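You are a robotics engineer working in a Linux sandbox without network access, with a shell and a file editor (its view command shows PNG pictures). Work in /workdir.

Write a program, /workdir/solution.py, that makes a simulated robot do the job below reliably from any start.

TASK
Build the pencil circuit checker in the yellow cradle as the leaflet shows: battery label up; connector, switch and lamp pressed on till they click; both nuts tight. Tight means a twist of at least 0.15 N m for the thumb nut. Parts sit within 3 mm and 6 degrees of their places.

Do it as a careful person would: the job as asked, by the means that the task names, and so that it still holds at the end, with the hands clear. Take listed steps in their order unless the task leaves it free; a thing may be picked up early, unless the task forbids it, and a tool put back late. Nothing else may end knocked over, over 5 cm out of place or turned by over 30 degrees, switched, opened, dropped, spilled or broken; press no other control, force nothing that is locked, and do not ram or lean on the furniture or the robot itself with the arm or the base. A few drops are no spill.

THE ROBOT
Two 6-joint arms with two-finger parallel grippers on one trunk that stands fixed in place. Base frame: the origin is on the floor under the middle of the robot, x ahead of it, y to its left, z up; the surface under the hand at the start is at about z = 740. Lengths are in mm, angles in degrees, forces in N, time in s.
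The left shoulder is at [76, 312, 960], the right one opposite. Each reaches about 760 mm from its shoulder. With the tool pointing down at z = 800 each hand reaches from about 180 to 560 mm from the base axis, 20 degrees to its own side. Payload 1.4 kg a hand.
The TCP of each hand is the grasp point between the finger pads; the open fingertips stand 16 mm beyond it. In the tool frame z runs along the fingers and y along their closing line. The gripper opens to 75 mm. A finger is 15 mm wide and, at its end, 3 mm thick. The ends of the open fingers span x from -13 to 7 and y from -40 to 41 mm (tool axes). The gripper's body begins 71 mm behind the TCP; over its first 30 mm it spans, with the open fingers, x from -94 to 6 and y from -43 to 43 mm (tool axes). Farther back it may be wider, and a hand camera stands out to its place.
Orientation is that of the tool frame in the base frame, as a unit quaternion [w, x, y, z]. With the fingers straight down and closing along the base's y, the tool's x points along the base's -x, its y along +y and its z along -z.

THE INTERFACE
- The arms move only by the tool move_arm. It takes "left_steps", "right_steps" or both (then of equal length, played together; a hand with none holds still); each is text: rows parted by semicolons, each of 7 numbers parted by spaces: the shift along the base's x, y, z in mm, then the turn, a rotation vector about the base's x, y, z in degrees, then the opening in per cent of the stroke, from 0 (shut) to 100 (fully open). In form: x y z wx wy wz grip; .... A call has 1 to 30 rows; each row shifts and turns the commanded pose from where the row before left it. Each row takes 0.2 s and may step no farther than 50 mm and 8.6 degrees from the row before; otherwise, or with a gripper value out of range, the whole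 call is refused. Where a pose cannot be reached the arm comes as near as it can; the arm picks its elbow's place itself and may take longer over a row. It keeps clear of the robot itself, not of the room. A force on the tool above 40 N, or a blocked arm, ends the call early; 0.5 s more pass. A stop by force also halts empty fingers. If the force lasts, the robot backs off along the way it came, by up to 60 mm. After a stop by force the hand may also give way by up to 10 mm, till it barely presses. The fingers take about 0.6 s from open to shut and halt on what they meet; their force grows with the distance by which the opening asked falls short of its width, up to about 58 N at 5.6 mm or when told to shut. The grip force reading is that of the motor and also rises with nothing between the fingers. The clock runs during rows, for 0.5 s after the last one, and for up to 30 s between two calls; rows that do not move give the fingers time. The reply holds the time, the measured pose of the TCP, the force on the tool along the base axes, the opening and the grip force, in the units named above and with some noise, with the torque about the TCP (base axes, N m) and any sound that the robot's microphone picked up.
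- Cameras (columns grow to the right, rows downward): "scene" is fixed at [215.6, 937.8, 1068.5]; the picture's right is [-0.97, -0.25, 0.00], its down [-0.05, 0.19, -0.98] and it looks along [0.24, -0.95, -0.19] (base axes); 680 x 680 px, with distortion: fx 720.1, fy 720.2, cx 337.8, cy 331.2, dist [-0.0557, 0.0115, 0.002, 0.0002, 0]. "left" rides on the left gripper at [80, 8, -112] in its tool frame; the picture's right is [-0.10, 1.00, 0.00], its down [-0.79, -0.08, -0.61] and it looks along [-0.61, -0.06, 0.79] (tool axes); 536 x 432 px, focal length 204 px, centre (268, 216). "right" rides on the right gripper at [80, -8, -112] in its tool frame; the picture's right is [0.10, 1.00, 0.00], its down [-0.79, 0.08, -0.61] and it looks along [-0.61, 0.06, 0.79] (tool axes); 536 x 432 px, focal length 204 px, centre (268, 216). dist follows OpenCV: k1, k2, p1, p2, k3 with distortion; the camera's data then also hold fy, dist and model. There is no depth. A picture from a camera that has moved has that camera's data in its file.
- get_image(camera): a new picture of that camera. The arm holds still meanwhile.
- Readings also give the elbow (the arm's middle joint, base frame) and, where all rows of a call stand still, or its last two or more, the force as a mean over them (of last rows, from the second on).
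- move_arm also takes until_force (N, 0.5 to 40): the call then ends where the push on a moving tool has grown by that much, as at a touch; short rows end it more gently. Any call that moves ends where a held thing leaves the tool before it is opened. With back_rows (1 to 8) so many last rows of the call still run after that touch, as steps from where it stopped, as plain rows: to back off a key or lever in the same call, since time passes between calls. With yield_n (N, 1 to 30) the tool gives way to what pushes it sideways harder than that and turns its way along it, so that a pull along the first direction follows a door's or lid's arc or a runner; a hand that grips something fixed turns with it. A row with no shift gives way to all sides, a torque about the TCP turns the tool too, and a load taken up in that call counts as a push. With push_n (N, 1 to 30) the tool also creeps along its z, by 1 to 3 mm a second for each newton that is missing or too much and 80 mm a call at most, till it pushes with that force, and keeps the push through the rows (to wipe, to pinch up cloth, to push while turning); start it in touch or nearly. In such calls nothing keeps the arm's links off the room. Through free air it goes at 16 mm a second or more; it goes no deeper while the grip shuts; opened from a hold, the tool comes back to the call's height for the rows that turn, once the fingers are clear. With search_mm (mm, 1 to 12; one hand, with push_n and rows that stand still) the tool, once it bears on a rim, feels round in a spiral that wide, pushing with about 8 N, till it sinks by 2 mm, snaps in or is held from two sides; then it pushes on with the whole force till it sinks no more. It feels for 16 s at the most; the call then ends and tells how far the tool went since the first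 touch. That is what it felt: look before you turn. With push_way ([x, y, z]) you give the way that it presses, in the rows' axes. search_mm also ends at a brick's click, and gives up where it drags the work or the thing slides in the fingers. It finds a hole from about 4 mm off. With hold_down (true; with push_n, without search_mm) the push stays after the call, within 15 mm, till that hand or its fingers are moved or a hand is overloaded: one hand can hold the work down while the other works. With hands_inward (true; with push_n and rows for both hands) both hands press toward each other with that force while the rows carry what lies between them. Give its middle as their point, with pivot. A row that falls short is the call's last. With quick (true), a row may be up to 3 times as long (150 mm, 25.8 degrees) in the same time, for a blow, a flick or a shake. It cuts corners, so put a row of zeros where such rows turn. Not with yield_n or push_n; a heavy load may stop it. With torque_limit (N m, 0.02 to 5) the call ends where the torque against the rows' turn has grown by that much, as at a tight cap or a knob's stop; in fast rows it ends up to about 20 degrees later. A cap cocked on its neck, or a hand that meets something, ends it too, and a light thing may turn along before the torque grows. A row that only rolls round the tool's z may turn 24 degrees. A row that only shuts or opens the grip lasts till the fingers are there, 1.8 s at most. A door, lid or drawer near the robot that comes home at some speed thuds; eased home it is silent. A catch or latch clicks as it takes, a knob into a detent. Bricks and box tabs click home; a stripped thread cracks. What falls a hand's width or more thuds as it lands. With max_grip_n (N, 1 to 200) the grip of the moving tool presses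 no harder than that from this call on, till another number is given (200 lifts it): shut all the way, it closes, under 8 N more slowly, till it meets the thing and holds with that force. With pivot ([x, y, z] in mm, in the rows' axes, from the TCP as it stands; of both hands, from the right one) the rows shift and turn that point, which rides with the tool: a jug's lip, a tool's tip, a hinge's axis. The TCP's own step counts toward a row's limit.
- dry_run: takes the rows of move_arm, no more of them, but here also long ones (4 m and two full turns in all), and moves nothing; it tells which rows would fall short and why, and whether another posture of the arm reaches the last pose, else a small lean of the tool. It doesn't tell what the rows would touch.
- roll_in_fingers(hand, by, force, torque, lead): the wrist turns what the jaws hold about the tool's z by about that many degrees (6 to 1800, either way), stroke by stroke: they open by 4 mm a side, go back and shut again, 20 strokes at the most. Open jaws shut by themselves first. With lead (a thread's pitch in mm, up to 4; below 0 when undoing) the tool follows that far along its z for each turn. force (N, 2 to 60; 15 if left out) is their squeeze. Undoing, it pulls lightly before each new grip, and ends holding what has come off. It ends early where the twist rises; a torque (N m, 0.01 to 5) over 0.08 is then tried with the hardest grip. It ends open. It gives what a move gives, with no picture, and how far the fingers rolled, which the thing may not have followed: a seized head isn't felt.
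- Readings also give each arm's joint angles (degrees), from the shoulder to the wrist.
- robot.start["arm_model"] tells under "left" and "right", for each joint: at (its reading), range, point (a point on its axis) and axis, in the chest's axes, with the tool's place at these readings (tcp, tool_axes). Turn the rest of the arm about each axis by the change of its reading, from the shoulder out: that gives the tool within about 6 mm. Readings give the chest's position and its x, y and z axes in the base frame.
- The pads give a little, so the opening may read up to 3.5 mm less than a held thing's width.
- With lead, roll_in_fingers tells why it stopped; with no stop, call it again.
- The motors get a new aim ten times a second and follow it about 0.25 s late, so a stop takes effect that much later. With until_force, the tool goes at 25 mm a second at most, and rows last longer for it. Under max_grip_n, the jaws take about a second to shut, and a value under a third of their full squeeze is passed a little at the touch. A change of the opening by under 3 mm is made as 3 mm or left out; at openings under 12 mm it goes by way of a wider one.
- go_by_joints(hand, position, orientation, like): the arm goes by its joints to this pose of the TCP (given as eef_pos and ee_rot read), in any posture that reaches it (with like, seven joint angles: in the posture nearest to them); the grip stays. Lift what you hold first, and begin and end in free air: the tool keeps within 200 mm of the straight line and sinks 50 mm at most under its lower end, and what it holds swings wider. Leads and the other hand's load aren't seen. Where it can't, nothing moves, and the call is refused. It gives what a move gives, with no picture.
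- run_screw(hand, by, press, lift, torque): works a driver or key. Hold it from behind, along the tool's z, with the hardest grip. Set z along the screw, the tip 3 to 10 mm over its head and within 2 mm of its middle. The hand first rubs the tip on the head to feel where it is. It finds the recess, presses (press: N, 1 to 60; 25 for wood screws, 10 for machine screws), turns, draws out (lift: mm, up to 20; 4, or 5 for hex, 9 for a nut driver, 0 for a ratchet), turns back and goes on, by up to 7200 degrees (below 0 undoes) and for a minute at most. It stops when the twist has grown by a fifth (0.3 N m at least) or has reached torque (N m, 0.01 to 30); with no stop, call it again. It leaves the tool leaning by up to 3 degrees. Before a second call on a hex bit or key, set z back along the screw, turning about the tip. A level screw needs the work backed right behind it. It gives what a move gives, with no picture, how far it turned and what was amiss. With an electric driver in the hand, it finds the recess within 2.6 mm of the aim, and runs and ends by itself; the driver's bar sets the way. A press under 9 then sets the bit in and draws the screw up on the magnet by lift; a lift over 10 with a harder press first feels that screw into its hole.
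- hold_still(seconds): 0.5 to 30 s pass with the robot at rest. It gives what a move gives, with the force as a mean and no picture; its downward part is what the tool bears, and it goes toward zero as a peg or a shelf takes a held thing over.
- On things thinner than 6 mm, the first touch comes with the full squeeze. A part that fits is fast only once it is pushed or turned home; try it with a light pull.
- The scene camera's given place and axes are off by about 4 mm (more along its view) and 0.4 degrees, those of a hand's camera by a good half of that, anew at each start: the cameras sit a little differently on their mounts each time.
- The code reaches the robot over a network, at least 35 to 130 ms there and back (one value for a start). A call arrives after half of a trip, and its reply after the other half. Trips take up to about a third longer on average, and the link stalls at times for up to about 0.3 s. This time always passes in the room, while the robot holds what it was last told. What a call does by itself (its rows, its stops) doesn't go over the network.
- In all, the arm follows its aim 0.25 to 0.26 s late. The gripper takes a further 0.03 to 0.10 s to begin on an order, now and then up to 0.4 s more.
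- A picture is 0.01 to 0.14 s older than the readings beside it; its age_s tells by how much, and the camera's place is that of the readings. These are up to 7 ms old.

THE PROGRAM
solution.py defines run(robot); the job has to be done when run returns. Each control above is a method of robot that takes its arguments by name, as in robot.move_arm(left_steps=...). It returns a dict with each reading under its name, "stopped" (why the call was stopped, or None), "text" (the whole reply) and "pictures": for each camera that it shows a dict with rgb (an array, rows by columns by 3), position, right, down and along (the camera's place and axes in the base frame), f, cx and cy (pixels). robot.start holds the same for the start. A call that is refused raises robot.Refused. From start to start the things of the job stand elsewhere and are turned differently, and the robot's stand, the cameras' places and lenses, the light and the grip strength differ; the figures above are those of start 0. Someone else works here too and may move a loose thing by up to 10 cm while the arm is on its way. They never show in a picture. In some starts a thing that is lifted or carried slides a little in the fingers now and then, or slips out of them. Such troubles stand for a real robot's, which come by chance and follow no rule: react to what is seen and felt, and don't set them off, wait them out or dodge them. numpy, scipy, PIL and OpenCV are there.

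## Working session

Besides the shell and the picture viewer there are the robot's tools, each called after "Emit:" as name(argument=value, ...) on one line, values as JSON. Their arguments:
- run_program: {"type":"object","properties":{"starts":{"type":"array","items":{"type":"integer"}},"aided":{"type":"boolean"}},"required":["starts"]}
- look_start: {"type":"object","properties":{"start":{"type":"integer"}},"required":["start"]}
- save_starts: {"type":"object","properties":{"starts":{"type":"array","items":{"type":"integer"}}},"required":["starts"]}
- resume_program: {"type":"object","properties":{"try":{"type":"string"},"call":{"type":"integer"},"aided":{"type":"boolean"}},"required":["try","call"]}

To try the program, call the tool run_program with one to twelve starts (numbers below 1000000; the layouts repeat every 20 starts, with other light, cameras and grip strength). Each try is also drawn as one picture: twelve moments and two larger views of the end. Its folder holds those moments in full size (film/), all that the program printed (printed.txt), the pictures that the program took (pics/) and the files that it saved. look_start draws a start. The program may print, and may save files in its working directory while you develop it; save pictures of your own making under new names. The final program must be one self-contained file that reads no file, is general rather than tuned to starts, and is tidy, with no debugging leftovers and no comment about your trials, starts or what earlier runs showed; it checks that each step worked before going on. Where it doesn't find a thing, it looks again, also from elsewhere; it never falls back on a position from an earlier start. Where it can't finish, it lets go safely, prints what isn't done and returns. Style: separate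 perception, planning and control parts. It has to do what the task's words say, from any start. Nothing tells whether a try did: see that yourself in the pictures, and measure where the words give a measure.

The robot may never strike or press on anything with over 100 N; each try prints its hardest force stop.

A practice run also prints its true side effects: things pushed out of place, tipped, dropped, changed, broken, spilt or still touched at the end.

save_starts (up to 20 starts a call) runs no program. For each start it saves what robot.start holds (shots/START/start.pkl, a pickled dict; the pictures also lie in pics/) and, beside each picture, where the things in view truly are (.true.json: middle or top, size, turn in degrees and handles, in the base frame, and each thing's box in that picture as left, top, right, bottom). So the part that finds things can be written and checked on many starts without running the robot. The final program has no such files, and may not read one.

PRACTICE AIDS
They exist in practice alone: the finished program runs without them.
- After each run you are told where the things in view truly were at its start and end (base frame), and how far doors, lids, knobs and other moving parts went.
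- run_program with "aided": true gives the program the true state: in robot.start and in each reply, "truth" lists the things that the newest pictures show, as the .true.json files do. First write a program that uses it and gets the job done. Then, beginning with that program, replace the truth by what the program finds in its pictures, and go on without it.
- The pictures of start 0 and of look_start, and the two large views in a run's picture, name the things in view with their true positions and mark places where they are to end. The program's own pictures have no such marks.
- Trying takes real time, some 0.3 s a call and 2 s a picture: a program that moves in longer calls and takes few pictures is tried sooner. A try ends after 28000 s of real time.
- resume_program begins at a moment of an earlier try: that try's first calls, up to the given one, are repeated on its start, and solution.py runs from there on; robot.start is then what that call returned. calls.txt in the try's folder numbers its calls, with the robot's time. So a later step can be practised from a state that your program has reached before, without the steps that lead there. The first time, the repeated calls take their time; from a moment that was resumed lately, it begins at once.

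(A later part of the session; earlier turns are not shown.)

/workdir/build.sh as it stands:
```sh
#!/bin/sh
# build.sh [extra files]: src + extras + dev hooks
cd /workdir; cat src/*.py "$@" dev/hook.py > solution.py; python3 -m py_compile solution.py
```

Emit:
run_program(starts=[340,341,342,343,344,345,346,347,348,349,350,351])

```text
start 340: the program ran to its end; ended at 1525 s after 1046 calls; force stops 0; side effects: none; picture: runs/030_start340/film.png
truly, at the start (base frame, mm): kit battery middle [574.0, 310.0, 761.0], turned -90.0 degrees; probe pencil middle [523.0, 230.0, 769.0], turned 0.0 degrees; probe pencil middle [523.0, 180.0, 769.0], turned 0.0 degrees; clamp bar middle [608.0, 148.0, 756.0], turned -160.0 degrees; clamp bar middle [571.0, -27.0, 756.0], turned 120.0 degrees; battery connector middle [475.0, 310.0, 759.0], turned -90.0 degrees; thumb nut middle [379.0, -13.0, 759.0], turned -135.0 degrees; thumb nut middle [390.0, -134.0, 759.0], turned 63.0 degrees; plug-in switch middle [441.0, -254.0, 765.0], turned 122.0 degrees; plug-in lamp middle [572.0, -270.0, 767.0], turned -27.0 degrees; grey school sock middle [412.0, 614.0, 748.0], its own corners (two of the hem, then the upper outer ends) [[447.0, 755.0, 749.0], [346.0, 620.0, 749.0], [422.0, 462.0, 750.0], [471.0, 490.0, 751.0]], the middle of its top edge [417.0, 642.0, 745.0], 100% lying open; checker cradle middle [503.0, 55.0, 773.0], turned -90.0 degrees; sock tray middle [450.0, 613.0, 746.0], turned -90.0 degrees; green work board middle [525.0, 55.0, 755.0], turned -90.0 degrees; grey school sock middle [496.0, 614.0, 748.0], its own corners (two of the hem, then the upper outer ends) [[531.0, 755.0, 749.0], [430.0, 620.0, 749.0], [506.0, 462.0,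 750.0], [555.0, 490.0, 751.0]], the middle of its top edge [501.0, 642.0, 745.0], 100% lying open
truly, at the end (base frame, mm): kit battery middle [524.0, 55.0, 766.0], turned -90.0 degrees; probe pencil middle [556.0, 78.0, 771.0], turned -169.0 degrees; probe pencil middle [556.0, 32.0, 771.0], turned -171.0 degrees; clamp bar middle [482.0, 55.0, 779.0], turned 89.0 degrees; clamp bar middle [575.0, 56.0, 779.0], turned 92.0 degrees; battery connector middle [553.0, 55.0, 766.0], turned -90.0 degrees; thumb nut middle [481.0, 55.0, 790.0], turned 26.0 degrees; thumb nut middle [575.0, 55.0, 790.0], turned 39.0 degrees; plug-in switch middle [437.0, 70.0, 772.0], turned 90.0 degrees; plug-in lamp middle [438.0, 40.0, 775.0], turned 90.0 degrees; grey school sock middle [412.0, 614.0, 748.0], its own corners (two of the hem, then the upper outer ends) [[447.0, 755.0, 749.0], [346.0, 620.0, 749.0], [422.0, 462.0, 750.0], [471.0, 490.0, 751.0]], the middle of its top edge [417.0, 642.0, 745.0], 100% lying open; sock tray middle [450.0, 613.0, 746.0], turned -90.0 degrees; grey school sock middle [496.0, 614.0, 748.0], its own corners (two of the hem, then the upper outer ends) [[531.0, 755.0, 749.0], [430.0, 620.0, 749.0], [506.0, 462.0, 750.0], [555.0, 490.0, 751.0]], the middle of its top edge [501.0, 642.0, 745.0], 100% lying open
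battery: it keeps catching on the way down
The circuit checker is built.

start 341: the program ran to its end; ended at 832 s after 602 calls; force stops 0; side effects: none; picture: runs/030_start341/film.png
truly, at the start (base frame, mm): kit battery middle [474.0, 210.0, 761.0], turned -90.0 degrees; probe pencil middle [423.0, 130.0, 769.0], turned -6.0 degrees; probe pencil middle [423.0, 80.0, 769.0], turned -6.0 degrees; clamp bar middle [552.0, -90.0, 756.0], turned 104.0 degrees; clamp bar middle [506.0, 115.0, 756.0], turned -170.0 degrees; battery connector middle [375.0, 210.0, 759.0], turned -90.0 degrees; thumb nut middle [557.0, 19.0, 759.0], turned 63.0 degrees; thumb nut middle [360.0, -210.0, 759.0], turned 90.0 degrees; plug-in switch middle [526.0, -267.0, 765.0], turned 137.0 degrees; plug-in lamp middle [348.0, -358.0, 767.0], turned 167.0 degrees; checker cradle middle [404.0, -45.0, 773.0], turned -90.0 degrees; green work board middle [425.0, -45.0, 755.0], turned -90.0 degrees; grey school sock middle [312.0, 514.0, 748.0], its own corners (two of the hem, then the upper outer ends) [[347.0, 656.0, 749.0], [246.0, 520.0, 749.0], [322.0, 362.0, 750.0], [371.0, 390.0, 751.0]], the middle of its top edge [316.0, 542.0, 745.0], 100% lying open; grey school sock middle [396.0, 514.0, 748.0], its own corners (two of the hem, then the upper outer ends) [[431.0, 656.0, 749.0], [330.0, 520.0, 749.0], [406.0, 362.0, 750.0], [455.0, 390.0, 751.0]], the middle of its top edge [400.0, 542.0, 745.0], 100% lying open; sock tray middle [350.0, 513.0, 746.0], turned -90.0 degrees; circuit checker leaflet middle [737.0, -72.0, 873.0], turned -88.0 degrees
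truly, at the end (base frame, mm): kit battery middle [424.0, -45.0, 766.0], turned -90.0 degrees; probe pencil middle [456.0, -22.0, 771.0], turned 179.0 degrees; probe pencil middle [455.0, -68.0, 771.0], turned 179.0 degrees; clamp bar middle [382.0, -44.0, 779.0], turned 89.0 degrees; clamp bar middle [475.0, -45.0, 779.0], turned 90.0 degrees; battery connector middle [453.0, -45.0, 766.0], turned -90.0 degrees; thumb nut middle [475.0, -45.0, 790.0], turned 37.0 degrees; thumb nut middle [381.0, -45.0, 790.0], turned 110.0 degrees; plug-in switch middle [337.0, -29.0, 772.0], turned -90.0 degrees; plug-in lamp middle [337.0, -60.0, 775.0], turned -90.0 degrees; sock tray middle [350.0, 513.0, 746.0], turned -90.0 degrees; washing tray middle [595.0, 513.0, 757.0], turned -90.0 degrees; checker cradle middle [404.0, -45.0, 773.0], turned -90.0 degrees
The circuit checker is built.

start 342: the program ran to its end; ended at 1071 s after 680 calls; force stops 0; side effects: none; picture: runs/030_start342/film.png
truly, at the start (base frame, mm): kit battery middle [524.0, 260.0, 761.0], turned -90.0 degrees; probe pencil middle [473.0, 180.0, 769.0], turned -1.0 degrees; probe pencil middle [473.0, 130.0, 769.0], turned -1.0 degrees; clamp bar middle [594.0, -45.0, 756.0], turned 148.0 degrees; clamp bar middle [598.0, 38.0, 756.0], turned 51.0 degrees; battery connector middle [425.0, 260.0, 759.0], turned -90.0 degrees; thumb nut middle [330.0, -51.0, 759.0], turned 55.0 degrees; thumb nut middle [368.0, -151.0, 759.0], turned 146.0 degrees; plug-in switch middle [619.0, -216.0, 765.0], turned -12.0 degrees; plug-in lamp middle [554.0, -263.0, 767.0], turned 25.0 degrees; grey school sock middle [362.0, 564.0, 748.0], its own corners (two of the hem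, then the upper outer ends) [[397.0, 706.0, 749.0], [296.0, 570.0, 749.0], [372.0, 412.0, 750.0], [421.0, 440.0, 751.0]], the middle of its top edge [366.0, 592.0, 745.0], 100% lying open; checker cradle middle [453.0, 5.0, 773.0], turned -90.0 degrees; sock tray middle [400.0, 563.0, 746.0], turned -90.0 degrees; green work board middle [475.0, 5.0, 755.0], turned -90.0 degrees; grey school sock middle [446.0, 564.0, 748.0], its own corners (two of the hem, then the upper outer ends) [[481.0, 706.0, 749.0], [380.0, 570.0, 749.0], [456.0, 412.0, 750.0], [505.0, 440.0, 751.0]], the middle of its top edge [450.0, 592.0, 745.0], 100% lying open; pink wiping cloth middle [626.0, 509.0, 766.0], its own corners [[660.0, 421.0, 753.0], [649.0, 491.0, 745.0], [591.0, 631.0, 786.0], [664.0, 450.0, 777.0]], 24% lying open
truly, at the end (base frame, mm): kit battery middle [473.0, 5.0, 766.0], turned -90.0 degrees; probe pencil middle [506.0, 27.0, 771.0], turned -175.0 degrees; probe pencil middle [505.0, -19.0, 771.0], turned -175.0 degrees; clamp bar middle [432.0, 6.0, 779.0], turned 90.0 degrees; clamp bar middle [525.0, 4.0, 779.0], turned 89.0 degrees; battery connector middle [503.0, 5.0, 766.0], turned -90.0 degrees; thumb nut middle [525.0, 4.0, 790.0], turned -23.0 degrees; thumb nut middle [431.0, 5.0, 790.0], turned -63.0 degrees; plug-in switch middle [387.0, 21.0, 772.0], turned 89.0 degrees; plug-in lamp middle [387.0, -9.0, 775.0], turned 89.0 degrees; grey school sock middle [362.0, 564.0, 748.0], its own corners (two of the hem, then the upper outer ends) [[397.0, 706.0, 749.0], [296.0, 570.0, 749.0], [372.0, 412.0, 750.0], [421.0, 440.0, 751.0]], the middle of its top edge [366.0, 592.0, 745.0], 100% lying open; sock tray middle [400.0, 563.0, 746.0], turned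 -90.0 degrees; grey school sock middle [446.0, 564.0, 748.0], its own corners (two of the hem, then the upper outer ends) [[481.0, 706.0, 749.0], [380.0, 570.0, 749.0], [456.0, 412.0, 750.0], [505.0, 440.0, 751.0]], the middle of its top edge [450.0, 592.0, 745.0], 100% lying open; pink wiping cloth middle [626.0, 509.0, 766.0], its own corners [[660.0, 421.0, 753.0], [649.0, 491.0, 745.0], [591.0, 631.0, 786.0], [664.0, 450.0, 777.0]], 24% lying open
The circuit checker is built.

start 343: the program ran to its end; ended at 1047 s after 687 calls; force stops 0; side effects: none; picture: runs/030_start343/film.png
truly, at the start (base frame, mm): kit battery middle [524.0, 160.0, 761.0], turned -90.0 degrees; probe pencil middle [473.0, 80.0, 769.0], turned -1.0 degrees; probe pencil middle [473.0, 30.0, 769.0], turned -1.0 degrees; clamp bar middle [523.0, -2.0, 756.0], turned -49.0 degrees; clamp bar middle [456.0, -187.0, 756.0], turned -93.0 degrees; battery connector middle [425.0, 160.0, 759.0], turned -90.0 degrees; thumb nut middle [369.0, -181.0, 759.0], turned -32.0 degrees; thumb nut middle [339.0, -275.0, 759.0], turned 166.0 degrees; plug-in switch middle [645.0, -353.0, 750.0], turned -94.0 degrees; plug-in lamp middle [479.0, -361.0, 767.0], turned 141.0 degrees; grey school sock middle [362.0, 464.0, 748.0], its own corners (two of the hem, then the upper outer ends) [[397.0, 605.0, 749.0], [296.0, 470.0, 749.0], [372.0, 312.0, 750.0], [421.0, 340.0, 751.0]], the middle of its top edge [367.0, 492.0, 745.0], 100% lying open; sock tray middle [400.0, 463.0, 746.0], turned -90.0 degrees; grey school sock middle [446.0, 464.0, 748.0], its own corners (two of the hem, then the upper outer ends) [[481.0, 605.0, 749.0], [380.0, 470.0, 749.0], [456.0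, 312.0, 750.0], [505.0, 340.0, 751.0]], the middle of its top edge [451.0, 492.0, 745.0], 100% lying open; checker cradle middle [454.0, -95.0, 773.0], turned -90.0 degrees; green work board middle [475.0, -95.0, 755.0], turned -90.0 degrees; pink wiping cloth middle [626.0, 408.0, 766.0], its own corners [[661.0, 320.0, 753.0], [649.0, 391.0, 745.0], [591.0, 531.0, 786.0], [664.0, 349.0, 777.0]], 24% lying open
truly, at the end (base frame, mm): kit battery middle [473.0, -96.0, 766.0], turned -91.0 degrees; probe pencil middle [505.0, -73.0, 771.0], turned -173.0 degrees; probe pencil middle [505.0, -119.0, 771.0], turned -173.0 degrees; clamp bar middle [431.0, -94.0, 779.0], turned -91.0 degrees; clamp bar middle [525.0, -97.0, 779.0], turned -91.0 degrees; battery connector middle [502.0, -96.0, 766.0], turned -91.0 degrees; thumb nut middle [525.0, -96.0, 790.0], turned -77.0 degrees; thumb nut middle [431.0, -95.0, 790.0], turned 178.0 degrees; plug-in switch middle [387.0, -80.0, 772.0], turned -91.0 degrees; plug-in lamp middle [387.0, -110.0, 774.0], turned -91.0 degrees; grey school sock middle [362.0, 464.0, 748.0], its own corners (two of the hem, then the upper outer ends) [[397.0, 605.0, 749.0], [296.0, 470.0, 749.0], [372.0, 312.0, 750.0], [421.0, 340.0, 751.0]], the middle of its top edge [367.0, 492.0, 745.0], 100% lying open; sock tray middle [400.0, 463.0, 746.0], turned -90.0 degrees; grey school sock middle [446.0, 464.0, 748.0], its own corners (two of the hem, then the upper outer ends) [[481.0, 605.0, 749.0], [380.0, 470.0, 749.0], [456.0, 312.0, 750.0], [505.0, 340.0, 751.0]], the middle of its top edge [451.0, 492.0, 745.0], 100% lying open; pink wiping cloth middle [626.0, 408.0, 766.0], its own corners [[661.0, 320.0, 753.0], [649.0, 391.0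, 745.0], [591.0, 531.0, 786.0], [664.0, 349.0, 777.0]], 24% lying open; washing tray middle [645.0, 463.0, 757.0], turned -90.0 degrees; checker cradle middle [453.0, -95.0, 773.0], turned -91.0 degrees
near thumb nut: the thumb nut is not where it was
The circuit checker is built.

start 344: the program ran to its end; ended at 944 s after 701 calls; force stops 0; side effects: none; picture: runs/030_start344/film.png
truly, at the start (base frame, mm): kit battery middle [474.0, 160.0, 761.0], turned -90.0 degrees; probe pencil middle [423.0, 80.0, 769.0], turned 0.0 degrees; probe pencil middle [423.0, 30.0, 769.0], turned 0.0 degrees; clamp bar middle [556.0, -96.0, 756.0], turned -67.0 degrees; clamp bar middle [414.0, -227.0, 756.0], turned -68.0 degrees; battery connector middle [375.0, 160.0, 759.0], turned -90.0 degrees; thumb nut middle [360.0, -200.0, 759.0], turned 90.0 degrees; thumb nut middle [339.0, -259.0, 759.0], turned -23.0 degrees; plug-in switch middle [396.0, -395.0, 765.0], turned -13.0 degrees; plug-in lamp middle [301.0, -316.0, 767.0], turned 76.0 degrees; checker cradle middle [403.0, -95.0, 773.0], turned -90.0 degrees; green work board middle [425.0, -95.0, 755.0], turned -90.0 degrees
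truly, at the end (base frame, mm): kit battery middle [424.0, -96.0, 766.0], turned -90.0 degrees; probe pencil middle [456.0, -119.0, 771.0], turned -177.0 degrees; probe pencil middle [456.0, -73.0, 771.0], turned -178.0 degrees; clamp bar middle [382.0, -96.0, 779.0], turned -91.0 degrees; clamp bar middle [475.0, -95.0, 779.0], turned -90.0 degrees; battery connector middle [454.0, -96.0, 766.0], turned -90.0 degrees; thumb nut middle [382.0, -96.0, 790.0], turned 105.0 degrees; thumb nut middle [476.0, -96.0, 790.0], turned 157.0 degrees; plug-in switch middle [338.0, -81.0, 772.0], turned 90.0 degrees; plug-in lamp middle [338.0, -111.0, 775.0], turned 90.0 degrees; grey school sock middle [312.0, 464.0, 748.0], its own corners (two of the hem, then the upper outer ends) [[347.0, 605.0, 749.0], [246.0, 470.0, 749.0], [322.0, 312.0, 750.0], [371.0, 340.0, 751.0]], the middle of its top edge [317.0, 492.0, 745.0], 100% lying open; sock tray middle [350.0, 463.0, 746.0], turned -90.0 degrees; grey school sock middle [396.0, 464.0, 748.0], its own corners (two of the hem, then the upper outer ends) [[431.0, 605.0, 749.0], [330.0, 470.0, 749.0], [406.0, 312.0, 750.0], [455.0, 340.0, 751.0]], the middle of its top edge [401.0, 492.0, 745.0], 100% lying open; washing tray middle [595.0, 463.0, 757.0], turned -90.0 degrees; checker cradle middle [404.0, -96.0, 773.0], turned -90.0 degrees; green work board middle [425.0, -95.0, 755.0], turned -90.0 degrees
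The circuit checker is built.

start 345: the program ran to its end; ended at 825 s after 527 calls; force stops 0; side effects: none; picture: runs/030_start345/film.png
truly, at the start (base frame, mm): kit battery middle [424.0, 260.0, 761.0], turned -90.0 degrees; probe pencil middle [373.0, 180.0, 769.0], turned 0.0 degrees; probe pencil middle [373.0, 130.0, 769.0], turned 0.0 degrees; clamp bar middle [446.0, -95.0, 756.0], turned -102.0 degrees; clamp bar middle [451.0, 148.0, 756.0], turned 179.0 degrees; battery connector middle [325.0, 260.0, 759.0], turned -90.0 degrees; thumb nut middle [279.0, -108.0, 759.0], turned 6.0 degrees; thumb nut middle [310.0, -160.0, 759.0], turned 90.0 degrees; plug-in switch middle [288.0, -283.0, 765.0], turned -1.0 degrees; plug-in lamp middle [490.0, -293.0, 767.0], turned -32.0 degrees; checker cradle middle [353.0, 5.0, 773.0], turned -90.0 degrees; green work board middle [375.0, 5.0, 755.0], turned -90.0 degrees; orange t-shirt middle [609.0, -591.0, 779.0], its own corners (two of the hem, then the upper outer ends) [[669.0, -566.0, 745.0], [618.0, -614.0, 745.0], [501.0, -580.0, 745.0], [585.0, -552.0, 745.0]], the middle of its top edge [593.0, -569.0, 820.0], 17% lying open; shirt tub middle [590.0, -605.0, 775.0], turned 0.0 degrees; circuit checker leaflet middle [681.0, -16.0, 873.0], turned -95.0 degrees
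truly, at the end (base frame, mm): kit battery middle [374.0, 5.0, 766.0], turned -91.0 degrees; probe pencil middle [406.0, 27.0, 771.0], turned 162.0 degrees; probe pencil middle [405.0, -19.0, 771.0], turned 155.0 degrees; clamp bar middle [426.0, 4.0, 779.0], turned -91.0 degrees; clamp bar middle [331.0, 6.0, 779.0], turned 89.0 degrees; battery connector middle [403.0, 4.0, 766.0], turned -91.0 degrees; thumb nut middle [425.0, 4.0, 790.0], turned 154.0 degrees; thumb nut middle [331.0, 5.0, 790.0], turned -91.0 degrees; plug-in switch middle [288.0, 20.0, 772.0], turned 89.0 degrees; plug-in lamp middle [287.0, -9.0, 775.0], turned -91.0 degrees; grey school sock middle [262.0, 564.0, 748.0], its own corners (two of the hem, then the upper outer ends) [[297.0, 706.0, 749.0], [196.0, 570.0, 749.0], [272.0, 412.0, 750.0], [321.0, 440.0, 751.0]], the middle of its top edge [266.0, 592.0, 745.0], 100% lying open; grey school sock middle [346.0, 564.0, 748.0], its own corners (two of the hem, then the upper outer ends) [[381.0, 706.0, 749.0], [280.0, 570.0, 749.0], [356.0, 412.0, 750.0], [405.0, 440.0, 751.0]], the middle of its top edge [350.0, 592.0, 745.0], 100% lying open; sock tray middle [300.0, 563.0, 746.0], turned -90.0 degrees; washing tray middle [545.0, 563.0, 757.0], turned -90.0 degrees; shirt tub middle [590.0, -605.0, 775.0], turned 0.0 degrees; orange t-shirt middle [609.0, -591.0, 779.0], its own corners (two of the hem, then the upper outer ends) [[669.0, -566.0, 745.0], [618.0, -614.0, 745.0], [501.0, -580.0, 745.0], [585.0, -552.0, 745.0]], the middle of its top edge [593.0, -569.0, 820.0], 17% lying open
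connector: it has not stayed in its place
The circuit checker is built.

start 346: the program ran to its end; ended at 944 s after 643 calls; force stops 0; side effects: none; picture: runs/030_start346/film.png
truly, at the start (base frame, mm): kit battery middle [474.0, 260.0, 761.0], turned -90.0 degrees; probe pencil middle [423.0, 180.0, 769.0], turned -2.0 degrees; probe pencil middle [423.0, 130.0, 769.0], turned -2.0 degrees; clamp bar middle [558.0, 45.0, 756.0], turned -77.0 degrees; clamp bar middle [514.0, -69.0, 756.0], turned -26.0 degrees; battery connector middle [375.0, 260.0, 759.0], turned -90.0 degrees; thumb nut middle [281.0, 36.0, 759.0], turned 85.0 degrees; thumb nut middle [280.0, -171.0, 759.0], turned -114.0 degrees; plug-in switch middle [454.0, -320.0, 765.0], turned 93.0 degrees; plug-in lamp middle [521.0, -244.0, 767.0], turned -42.0 degrees; checker cradle middle [403.0, 5.0, 773.0], turned -90.0 degrees; green work board middle [425.0, 5.0, 755.0], turned -90.0 degrees
truly, at the end (base frame, mm): kit battery middle [423.0, 5.0, 766.0], turned -91.0 degrees; probe pencil middle [456.0, 27.0, 771.0], turned 177.0 degrees; probe pencil middle [455.0, -19.0, 771.0], turned 176.0 degrees; clamp bar middle [475.0, 4.0, 779.0], turned -91.0 degrees; clamp bar middle [381.0, 5.0, 779.0], turned -91.0 degrees; battery connector middle [453.0, 4.0, 766.0], turned -91.0 degrees; thumb nut middle [475.0, 4.0, 790.0], turned 19.0 degrees; thumb nut middle [381.0, 5.0, 790.0], turned 75.0 degrees; plug-in switch middle [337.0, 21.0, 772.0], turned -91.0 degrees; plug-in lamp middle [337.0, -9.0, 775.0], turned 89.0 degrees; grey school sock middle [312.0, 564.0, 748.0], its own corners (two of the hem, then the upper outer ends) [[347.0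, 705.0, 749.0], [246.0, 570.0, 749.0], [322.0, 412.0, 750.0], [371.0, 440.0, 751.0]], the middle of its top edge [317.0, 592.0, 745.0], 100% lying open; sock tray middle [350.0, 563.0, 746.0], turned -90.0 degrees; grey school sock middle [396.0, 564.0, 748.0], its own corners (two of the hem, then the upper outer ends) [[431.0, 705.0, 749.0], [330.0, 570.0, 749.0], [406.0, 412.0, 750.0], [455.0, 440.0, 751.0]], the middle of its top edge [401.0, 592.0, 745.0], 100% lying open; pink wiping cloth middle [576.0, 508.0, 766.0], its own corners [[611.0, 420.0, 753.0], [599.0, 491.0, 745.0], [541.0, 631.0, 786.0], [614.0, 449.0, 777.0]], 24% lying open; washing tray middle [595.0, 563.0, 757.0], turned -90.0 degrees
far clamp bar: the clamp bar is not where it was
The circuit checker is built.

start 347: the program ran to its end; ended at 883 s after 573 calls; force stops 0; side effects: none; picture: runs/030_start347/film.png
truly, at the start (base frame, mm): kit battery middle [474.0, 210.0, 761.0], turned -90.0 degrees; probe pencil middle [423.0, 130.0, 769.0], turned -2.0 degrees; probe pencil middle [423.0, 80.0, 769.0], turned -2.0 degrees; clamp bar middle [529.0, 82.0, 756.0], turned -173.0 degrees; clamp bar middle [380.0, -163.0, 756.0], turned -48.0 degrees; battery connector middle [375.0, 210.0, 759.0], turned -90.0 degrees; thumb nut middle [555.0, -65.0, 759.0], turned 61.0 degrees; thumb nut middle [392.0, -223.0, 759.0], turned 175.0 degrees; plug-in switch middle [355.0, -322.0, 765.0], turned 156.0 degrees; plug-in lamp middle [448.0, -347.0, 767.0], turned -78.0 degrees; grey school sock middle [312.0, 514.0, 748.0], its own corners (two of the hem, then the upper outer ends) [[347.0, 655.0, 749.0], [246.0, 520.0, 749.0], [322.0, 362.0, 750.0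], [371.0, 390.0, 751.0]], the middle of its top edge [317.0, 542.0, 745.0], 100% lying open; checker cradle middle [403.0, -45.0, 773.0], turned -90.0 degrees; sock tray middle [350.0, 513.0, 746.0], turned -90.0 degrees; grey school sock middle [396.0, 514.0, 748.0], its own corners (two of the hem, then the upper outer ends) [[431.0, 655.0, 749.0], [330.0, 520.0, 749.0], [406.0, 362.0, 750.0], [455.0, 390.0, 751.0]], the middle of its top edge [401.0, 542.0, 745.0], 100% lying open; green work board middle [425.0, -45.0, 755.0], turned -90.0 degrees; pink wiping cloth middle [576.0, 458.0, 766.0], its own corners [[611.0, 370.0, 753.0], [599.0, 441.0, 745.0], [541.0, 581.0, 786.0], [614.0, 399.0, 777.0]], 24% lying open
truly, at the end (base frame, mm): kit battery middle [424.0, -46.0, 766.0], turned -91.0 degrees; probe pencil middle [456.0, -23.0, 771.0], turned 179.0 degrees; probe pencil middle [455.0, -69.0, 771.0], turned 179.0 degrees; clamp bar middle [381.0, -45.0, 779.0], turned 89.0 degrees; clamp bar middle [475.0, -47.0, 779.0], turned -91.0 degrees; battery connector middle [453.0, -46.0, 766.0], turned -91.0 degrees; thumb nut middle [475.0, -46.0, 790.0], turned 129.0 degrees; thumb nut middle [381.0, -45.0, 790.0], turned -10.0 degrees; plug-in switch middle [337.0, -30.0, 772.0], turned -91.0 degrees; plug-in lamp middle [337.0, -60.0, 774.0], turned 90.0 degrees; grey school sock middle [312.0, 514.0, 748.0], its own corners (two of the hem, then the upper outer ends) [[347.0, 655.0, 749.0], [246.0, 520.0, 749.0], [322.0, 362.0, 750.0], [371.0, 390.0, 751.0]], the middle of its top edge [317.0, 542.0, 745.0], 100% lying open; sock tray middle [350.0, 513.0, 746.0], turned -90.0 degrees; grey school sock middle [396.0, 514.0, 748.0], its own corners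 (two of the hem, then the upper outer ends) [[431.0, 655.0, 749.0], [330.0, 520.0, 749.0], [406.0, 362.0, 750.0], [455.0, 390.0, 751.0]], the middle of its top edge [401.0, 542.0, 745.0], 100% lying open; washing tray middle [595.0, 513.0, 757.0], turned -90.0 degrees
The circuit checker is built.

start 348: the program ran to its end; ended at 851 s after 554 calls; force stops 0; side effects: none; picture: runs/030_start348/film.png
truly, at the start (base frame, mm): kit battery middle [424.0, 210.0, 761.0], turned -90.0 degrees; probe pencil middle [373.0, 130.0, 769.0], turned -1.0 degrees; probe pencil middle [373.0, 80.0, 769.0], turned -1.0 degrees; clamp bar middle [407.0, 125.0, 756.0], turned 98.0 degrees; clamp bar middle [479.0, 8.0, 756.0], turned -116.0 degrees; battery connector middle [325.0, 210.0, 759.0], turned -90.0 degrees; thumb nut middle [442.0, -158.0, 759.0], turned 114.0 degrees; thumb nut middle [267.0, -230.0, 759.0], turned 137.0 degrees; plug-in switch middle [291.0, -336.0, 765.0], turned 80.0 degrees; plug-in lamp middle [513.0, -309.0, 767.0], turned -60.0 degrees; checker cradle middle [354.0, -45.0, 773.0], turned -90.0 degrees; green work board middle [375.0, -45.0, 755.0], turned -90.0 degrees; circuit checker leaflet middle [656.0, -87.0, 873.0], turned -87.0 degrees
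truly, at the end (base frame, mm): kit battery middle [373.0, -46.0, 766.0], turned -91.0 degrees; probe pencil middle [405.0, -69.0, 771.0], turned -176.0 degrees; probe pencil middle [405.0, -23.0, 771.0], turned -177.0 degrees; clamp bar middle [425.0, -46.0, 779.0], turned 89.0 degrees; clamp bar middle [331.0, -45.0, 779.0], turned 89.0 degrees; battery connector middle [403.0, -46.0, 766.0], turned -91.0 degrees; thumb nut middle [331.0, -45.0, 790.0], turned 95.0 degrees; thumb nut middle [425.0, -46.0, 790.0], turned 168.0 degrees; plug-in switch middle [287.0, -29.0, 772.0], turned 89.0 degrees; plug-in lamp middle [287.0, -59.0, 775.0], turned 89.0 degrees; grey school sock middle [262.0, 514.0, 748.0], its own corners (two of the hem, then the upper outer ends) [[297.0, 655.0, 749.0], [196.0, 520.0, 749.0], [272.0, 362.0, 750.0], [321.0, 390.0, 751.0]], the middle of its top edge [267.0, 542.0, 745.0], 100% lying open; sock tray middle [300.0, 513.0, 746.0], turned -90.0 degrees; grey school sock middle [346.0, 514.0, 748.0], its own corners (two of the hem, then the upper outer ends) [[381.0, 655.0, 749.0], [280.0, 520.0, 749.0], [356.0, 362.0, 750.0], [405.0, 390.0, 751.0]], the middle of its top edge [351.0, 542.0, 745.0], 100% lying open; pink wiping cloth middle [526.0, 458.0, 766.0], its own corners [[561.0, 370.0, 753.0], [549.0, 441.0, 745.0], [491.0, 581.0, 786.0], [564.0, 399.0, 777.0]], 24% lying open; washing tray middle [545.0, 513.0, 757.0], turned -90.0 degrees; blue wiping cloth middle [545.0, 600.0, 762.0], its own corners [[589.0, 583.0, 745.0], [533.0, 509.0, 746.0], [530.0, 638.0, 775.0], [603.0, 686.0, 757.0]], 24% lying open
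The circuit checker is built.

start 349: the program ran to its end; ended at 942 s after 660 calls; force stops 0; side effects: none; picture: runs/030_start349/film.png
truly, at the start (base frame, mm): kit battery middle [424.0, 260.0, 761.0], turned -90.0 degrees; probe pencil middle [373.0, 180.0, 769.0], turned -4.0 degrees; probe pencil middle [373.0, 130.0, 769.0], turned -4.0 degrees; clamp bar middle [206.0, 44.0, 747.0], turned -89.0 degrees; clamp bar middle [497.0, 10.0, 756.0], turned 13.0 degrees; battery connector middle [325.0, 260.0, 759.0], turned -90.0 degrees; thumb nut middle [450.0, 74.0, 759.0], turned -32.0 degrees; thumb nut middle [279.0, -161.0, 759.0], turned -164.0 degrees; plug-in switch middle [310.0, -223.0, 765.0], turned -70.0 degrees; plug-in lamp middle [312.0, -297.0, 767.0], turned -153.0 degrees; checker cradle middle [353.0, 5.0, 773.0], turned -90.0 degrees; green work board middle [375.0, 5.0, 755.0], turned -90.0 degrees; circuit checker leaflet middle [671.0, -4.0, 873.0], turned -90.0 degrees
truly, at the end (base frame, mm): kit battery middle [374.0, 5.0, 766.0], turned -91.0 degrees; probe pencil middle [406.0, -19.0, 771.0], turned 175.0 degrees; probe pencil middle [406.0, 27.0, 771.0], turned 176.0 degrees; clamp bar middle [332.0, 5.0, 779.0], turned -91.0 degrees; clamp bar middle [426.0, 5.0, 779.0], turned 89.0 degrees; battery connector middle [403.0, 5.0, 766.0], turned -91.0 degrees; thumb nut middle [331.0, 5.0, 790.0], turned -95.0 degrees; thumb nut middle [425.0, 4.0, 790.0], turned 40.0 degrees; plug-in switch middle [288.0, 20.0, 772.0], turned -91.0 degrees; plug-in lamp middle [287.0, -10.0, 775.0], turned -91.0 degrees; sock tray middle [300.0, 563.0, 746.0], turned -90.0 degrees; grey school sock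 middle [346.0, 564.0, 748.0], its own corners (two of the hem, then the upper outer ends) [[381.0, 706.0, 749.0], [280.0, 570.0, 749.0], [356.0, 412.0, 750.0], [405.0, 440.0, 751.0]], the middle of its top edge [350.0, 592.0, 745.0], 100% lying open; washing tray middle [545.0, 563.0, 757.0], turned -90.0 degrees; shirt tub middle [590.0, -605.0, 775.0], turned 0.0 degrees; orange t-shirt middle [609.0, -591.0, 779.0], its own corners (two of the hem, then the upper outer ends) [[669.0, -566.0, 745.0], [618.0, -614.0, 745.0], [501.0, -580.0, 745.0], [585.0, -552.0, 745.0]], the middle of its top edge [593.0, -569.0, 820.0], 17% lying open
The circuit checker is built.

start 350: the program ran to its end; ended at 705 s after 493 calls; force stops 0; side effects: none; picture: runs/030_start350/film.png
truly, at the start (base frame, mm): kit battery middle [424.0, 360.0, 761.0], turned -90.0 degrees; probe pencil middle [373.0, 280.0, 769.0], turned -3.0 degrees; probe pencil middle [373.0, 230.0, 769.0], turned -3.0 degrees; clamp bar middle [436.0, 9.0, 756.0], turned 41.0 degrees; clamp bar middle [277.0, 5.0, 756.0], turned -67.0 degrees; battery connector middle [325.0, 360.0, 759.0], turned -90.0 degrees; thumb nut middle [432.0, 167.0, 759.0], turned -175.0 degrees; thumb nut middle [334.0, -63.0, 759.0], turned 75.0 degrees; plug-in switch middle [237.0, -154.0, 765.0], turned -87.0 degrees; plug-in lamp middle [256.0, -190.0, 767.0], turned -45.0 degrees; checker cradle middle [353.0, 105.0, 773.0], turned -90.0 degrees; green work board middle [375.0, 105.0, 755.0], turned -90.0 degrees; circuit checker leaflet middle [669.0, 36.0, 873.0], turned -94.0 degrees
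truly, at the end (base frame, mm): kit battery middle [373.0, 105.0, 766.0], turned -90.0 degrees; probe pencil middle [405.0, 82.0, 771.0], turned -178.0 degrees; probe pencil middle [406.0, 128.0, 771.0], turned -178.0 degrees; clamp bar middle [331.0, 105.0, 779.0], turned 89.0 degrees; clamp bar middle [425.0, 105.0, 779.0], turned -91.0 degrees; battery connector middle [403.0, 105.0, 766.0], turned -90.0 degrees; thumb nut middle [331.0, 105.0, 790.0], turned 156.0 degrees; thumb nut middle [425.0, 105.0, 790.0], turned 76.0 degrees; plug-in switch middle [287.0, 121.0, 772.0], turned -90.0 degrees; plug-in lamp middle [287.0, 90.0, 775.0], turned -90.0 degrees; grey school sock middle [262.0, 664.0, 748.0], its own corners (two of the hem, then the upper outer ends) [[297.0, 805.0, 749.0], [196.0, 670.0, 749.0], [272.0, 512.0, 750.0], [321.0, 540.0, 751.0]], the middle of its top edge [267.0, 692.0, 745.0], 100% lying open; grey school sock middle [346.0, 664.0, 748.0], its own corners (two of the hem, then the upper outer ends) [[381.0, 805.0, 749.0], [280.0, 670.0, 749.0], [356.0, 512.0, 750.0], [405.0, 540.0, 751.0]], the middle of its top edge [351.0, 692.0, 745.0], 100% lying open; sock tray middle [300.0, 663.0, 746.0], turned -90.0 degrees; checker cradle middle [353.0, 105.0, 773.0], turned -90.0 degrees; green work board middle [375.0, 105.0, 755.0], turned -90.0 degrees; shirt tub middle [590.0, -505.0, 775.0], turned 0.0 degrees
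The circuit checker is built.

start 351: the program ran to its end; ended at 891 s after 634 calls; force stops 0; side effects: none; picture: runs/030_start351/film.png
truly, at the start (base frame, mm): kit battery middle [474.0, 210.0, 761.0], turned -90.0 degrees; probe pencil middle [423.0, 130.0, 769.0], turned -5.0 degrees; probe pencil middle [423.0, 80.0, 769.0], turned -5.0 degrees; clamp bar middle [511.0, -158.0, 756.0], turned -148.0 degrees; clamp bar middle [505.0, 98.0, 756.0], turned 96.0 degrees; battery connector middle [375.0, 210.0, 759.0], turned -90.0 degrees; thumb nut middle [533.0, 17.0, 759.0], turned -127.0 degrees; thumb nut middle [317.0, -199.0, 759.0], turned -123.0 degrees; plug-in switch middle [459.0, -304.0, 765.0], turned -112.0 degrees; plug-in lamp middle [538.0, -338.0, 767.0], turned 75.0 degrees; checker cradle middle [404.0, -45.0, 773.0], turned -90.0 degrees; green work board middle [425.0, -45.0, 755.0], turned -90.0 degrees; grey school sock middle [312.0, 514.0, 748.0], its own corners (two of the hem, then the upper outer ends) [[347.0, 656.0, 749.0], [246.0, 520.0, 749.0], [322.0, 362.0, 750.0], [371.0, 390.0, 751.0]], the middle of its top edge [316.0, 542.0, 745.0], 100% lying open; sock tray middle [350.0, 513.0, 746.0], turned -90.0 degrees; grey school sock middle [396.0, 514.0, 748.0], its own corners (two of the hem, then the upper outer ends) [[431.0, 656.0, 749.0], [330.0, 520.0, 749.0], [406.0, 362.0, 750.0], [455.0, 390.0, 751.0]], the middle of its top edge [400.0, 542.0, 745.0], 100% lying open; pink wiping cloth middle [576.0, 459.0, 766.0], its own corners [[610.0, 371.0, 753.0], [599.0, 441.0, 745.0], [541.0, 581.0, 786.0], [614.0, 399.0, 777.0]], 24% lying open
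truly, at the end (base frame, mm): kit battery middle [424.0, -45.0, 766.0], turned -90.0 degrees; probe pencil middle [456.0, -22.0, 771.0], turned 180.0 degrees; probe pencil middle [455.0, -68.0, 771.0], turned -180.0 degrees; clamp bar middle [382.0, -45.0, 779.0], turned 89.0 degrees; clamp bar middle [475.0, -45.0, 779.0], turned 89.0 degrees; battery connector middle [453.0, -45.0, 766.0], turned -90.0 degrees; thumb nut middle [475.0, -45.0, 790.0], turned 173.0 degrees; thumb nut middle [381.0, -45.0, 790.0], turned -124.0 degrees; plug-in switch middle [337.0, -30.0, 772.0], turned -90.0 degrees; plug-in lamp middle [337.0, -60.0, 775.0], turned -90.0 degrees; grey school sock middle [312.0, 514.0, 748.0], its own corners (two of the hem, then the upper outer ends) [[347.0, 656.0, 749.0], [246.0, 520.0, 749.0], [322.0, 362.0, 750.0], [371.0, 390.0, 751.0]], the middle of its top edge [316.0, 542.0, 745.0], 100% lying open; sock tray middle [350.0, 513.0, 746.0], turned -90.0 degrees; grey school sock middle [396.0, 514.0, 748.0], its own corners (two of the hem, then the upper outer ends) [[431.0, 656.0, 749.0], [330.0, 520.0, 749.0], [406.0, 362.0, 750.0], [455.0, 390.0, 751.0]], the middle of its top edge [400.0, 542.0, 745.0], 100% lying open; pink wiping cloth middle [576.0, 459.0, 766.0], its own corners [[610.0, 371.0, 753.0], [599.0, 441.0, 745.0], [541.0, 581.0, 786.0], [614.0, 399.0, 777.0]], 24% lying open; washing tray middle [595.0, 513.0, 757.0], turned -90.0 degrees; blue wiping cloth middle [595.0, 600.0, 762.0], its own corners [[638.0, 583.0, 745.0], [582.0, 510.0, 746.0], [580.0, 638.0, 775.0], [653.0, 687.0, 757.0]], 24% lying open
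The circuit checker is built.
```

```bash
cd /workdir; ls runs/030_start345 runs/030_start345/film; ls runs/030_start345/pics | tail -4; tail -3 runs/030_start345/calls.txt | cut -c1-300
```

```text
runs/030_start345:
calls.txt
film
film.png
pics
printed.txt
solution.py

runs/030_start345/film:
00_0s.png
01_30s.png
02_90s.png
03_116s.png
04_155s.png
05_198s.png
06_265s.png
07_334s.png
08_416s.png
09_519s.png
10_679s.png
11_825s.png
570_right.json
570_right.png
572_right.json
572_right.png
525 819.9 s move_arm
526 820.0 s get_image
527 825.2 s move_arm
```

View /workdir/runs/030_start345/film.png

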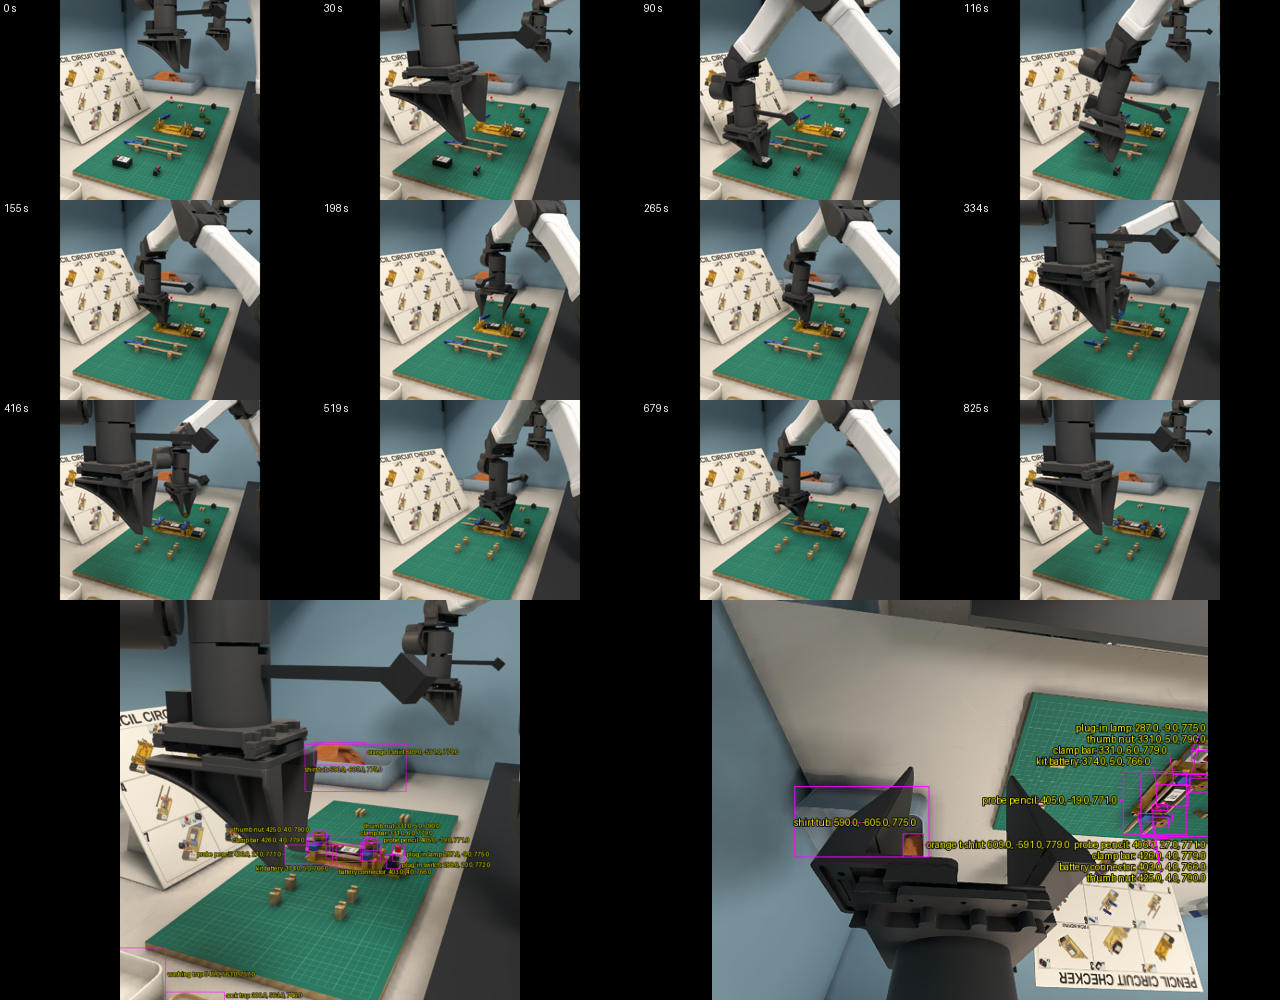

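```bash
cd /workdir && cat > dev/last.py <<'E'
import glob,sys,cv2,numpy as np
run=sys.argv[1]; tiles=[]
for d in sorted(glob.glob(f'/workdir/runs/{run}_start*')):
    f=sorted(glob.glob(d+'/pics/*.png'),key=lambda p:int(p.split('/')[-1].split('_')[0]))
    f=[p for p in f if 'scene' not in p][-1]
    im=cv2.imread(f); hsv=cv2.cvtColor(im,cv2.COLOR_BGR2HSV)
    m=(hsv[...,0]>15)&(hsv[...,0]<32)&(hsv[...,1]>170)&(hsv[...,2]>70)
    ys,xs=np.nonzero(m); cx,cy=int(np.median(xs)),int(np.median(ys))
    pad=cv2.copyMakeBorder(im,200,200,200,200,cv2.BORDER_CONSTANT)
    t=cv2.resize(pad[cy+200-135:cy+200+135,cx+200-120:cx+200+120],None,fx=1.6,fy=1.6,interpolation=cv2.INTER_CUBIC)
    cv2.putText(t,d[-3:],(5,22),0,0.7,(255,255,255),2); tiles.append(t)
while len(tiles)%4: tiles.append(tiles[0]*0)
cv2.imwrite(f'/workdir/v/last{run}.png',np.vstack([np.hstack(tiles[i:i+4]) for i in range(0,len(tiles),4)]))
E
python3 dev/last.py 030
```

```text
(no output)
```

View /workdir/v/last030.png

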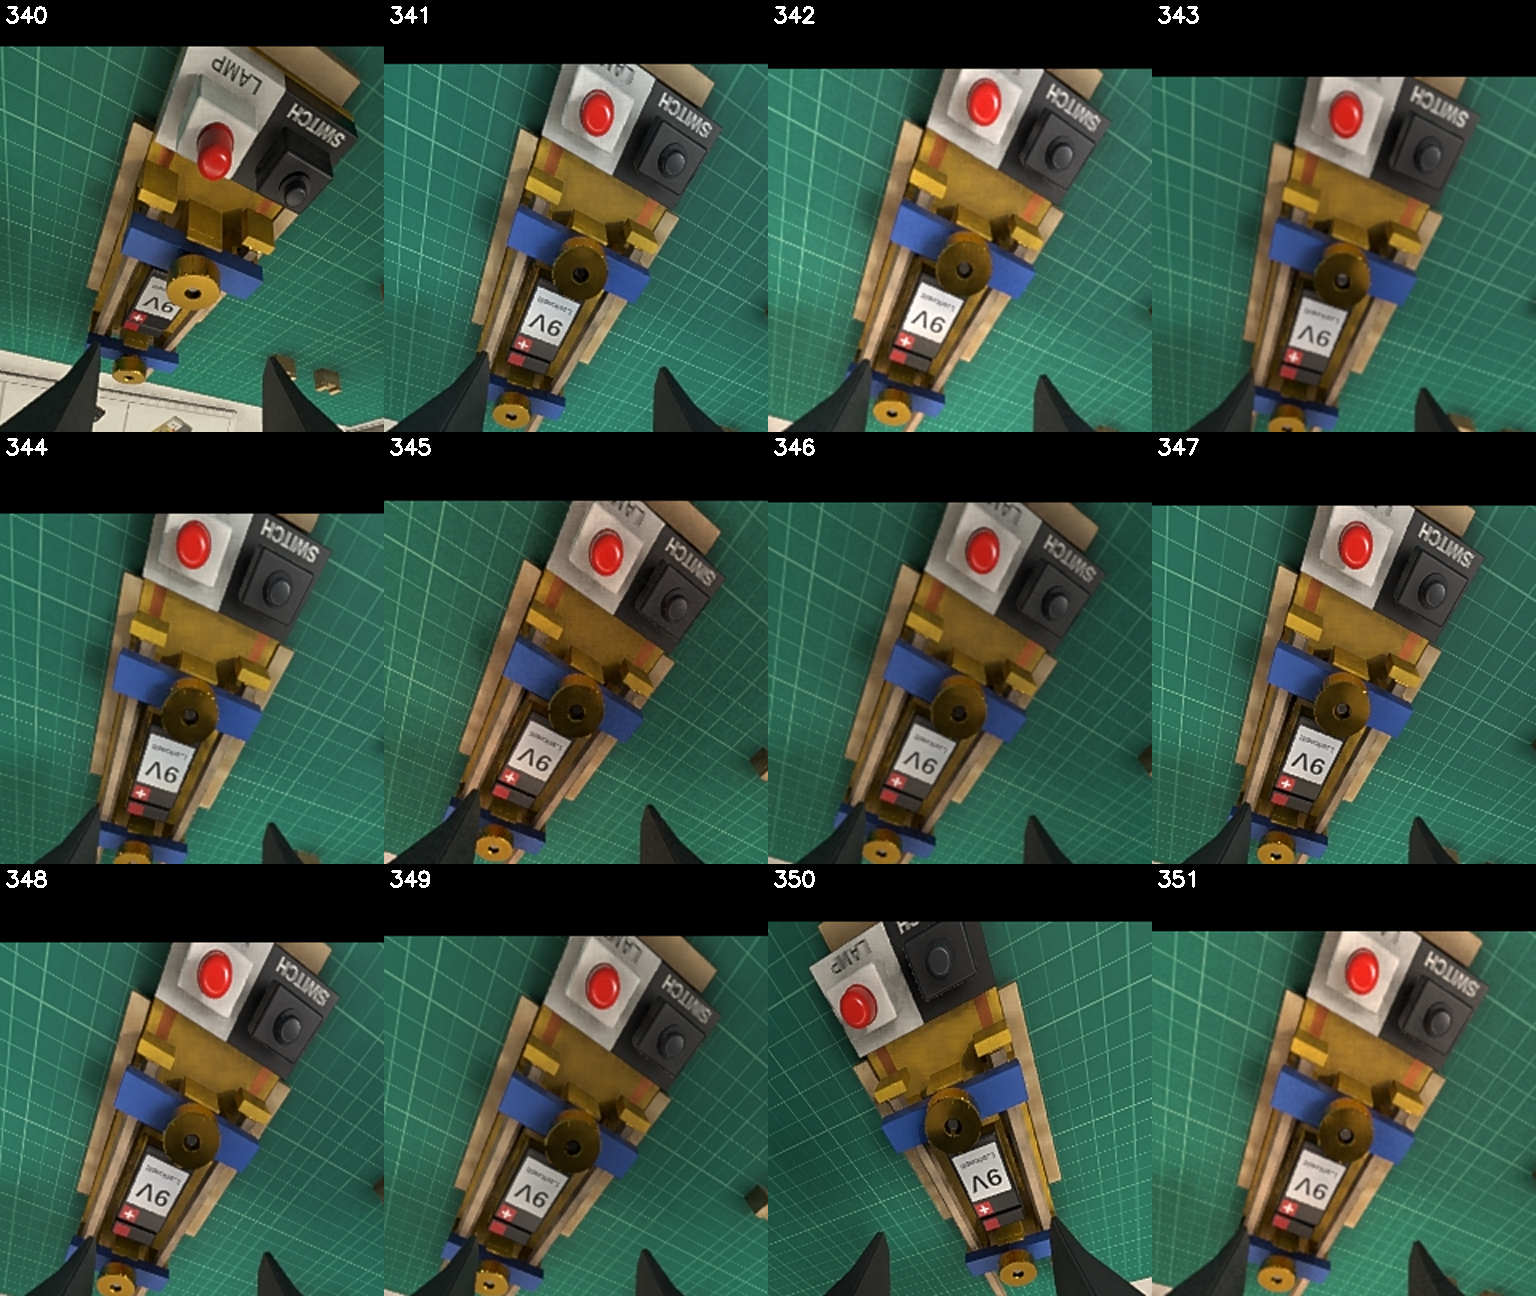

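```bash
cd /workdir && cp solution.py dev/final_run30.py && ./build.sh
```

```text
(no output)
```

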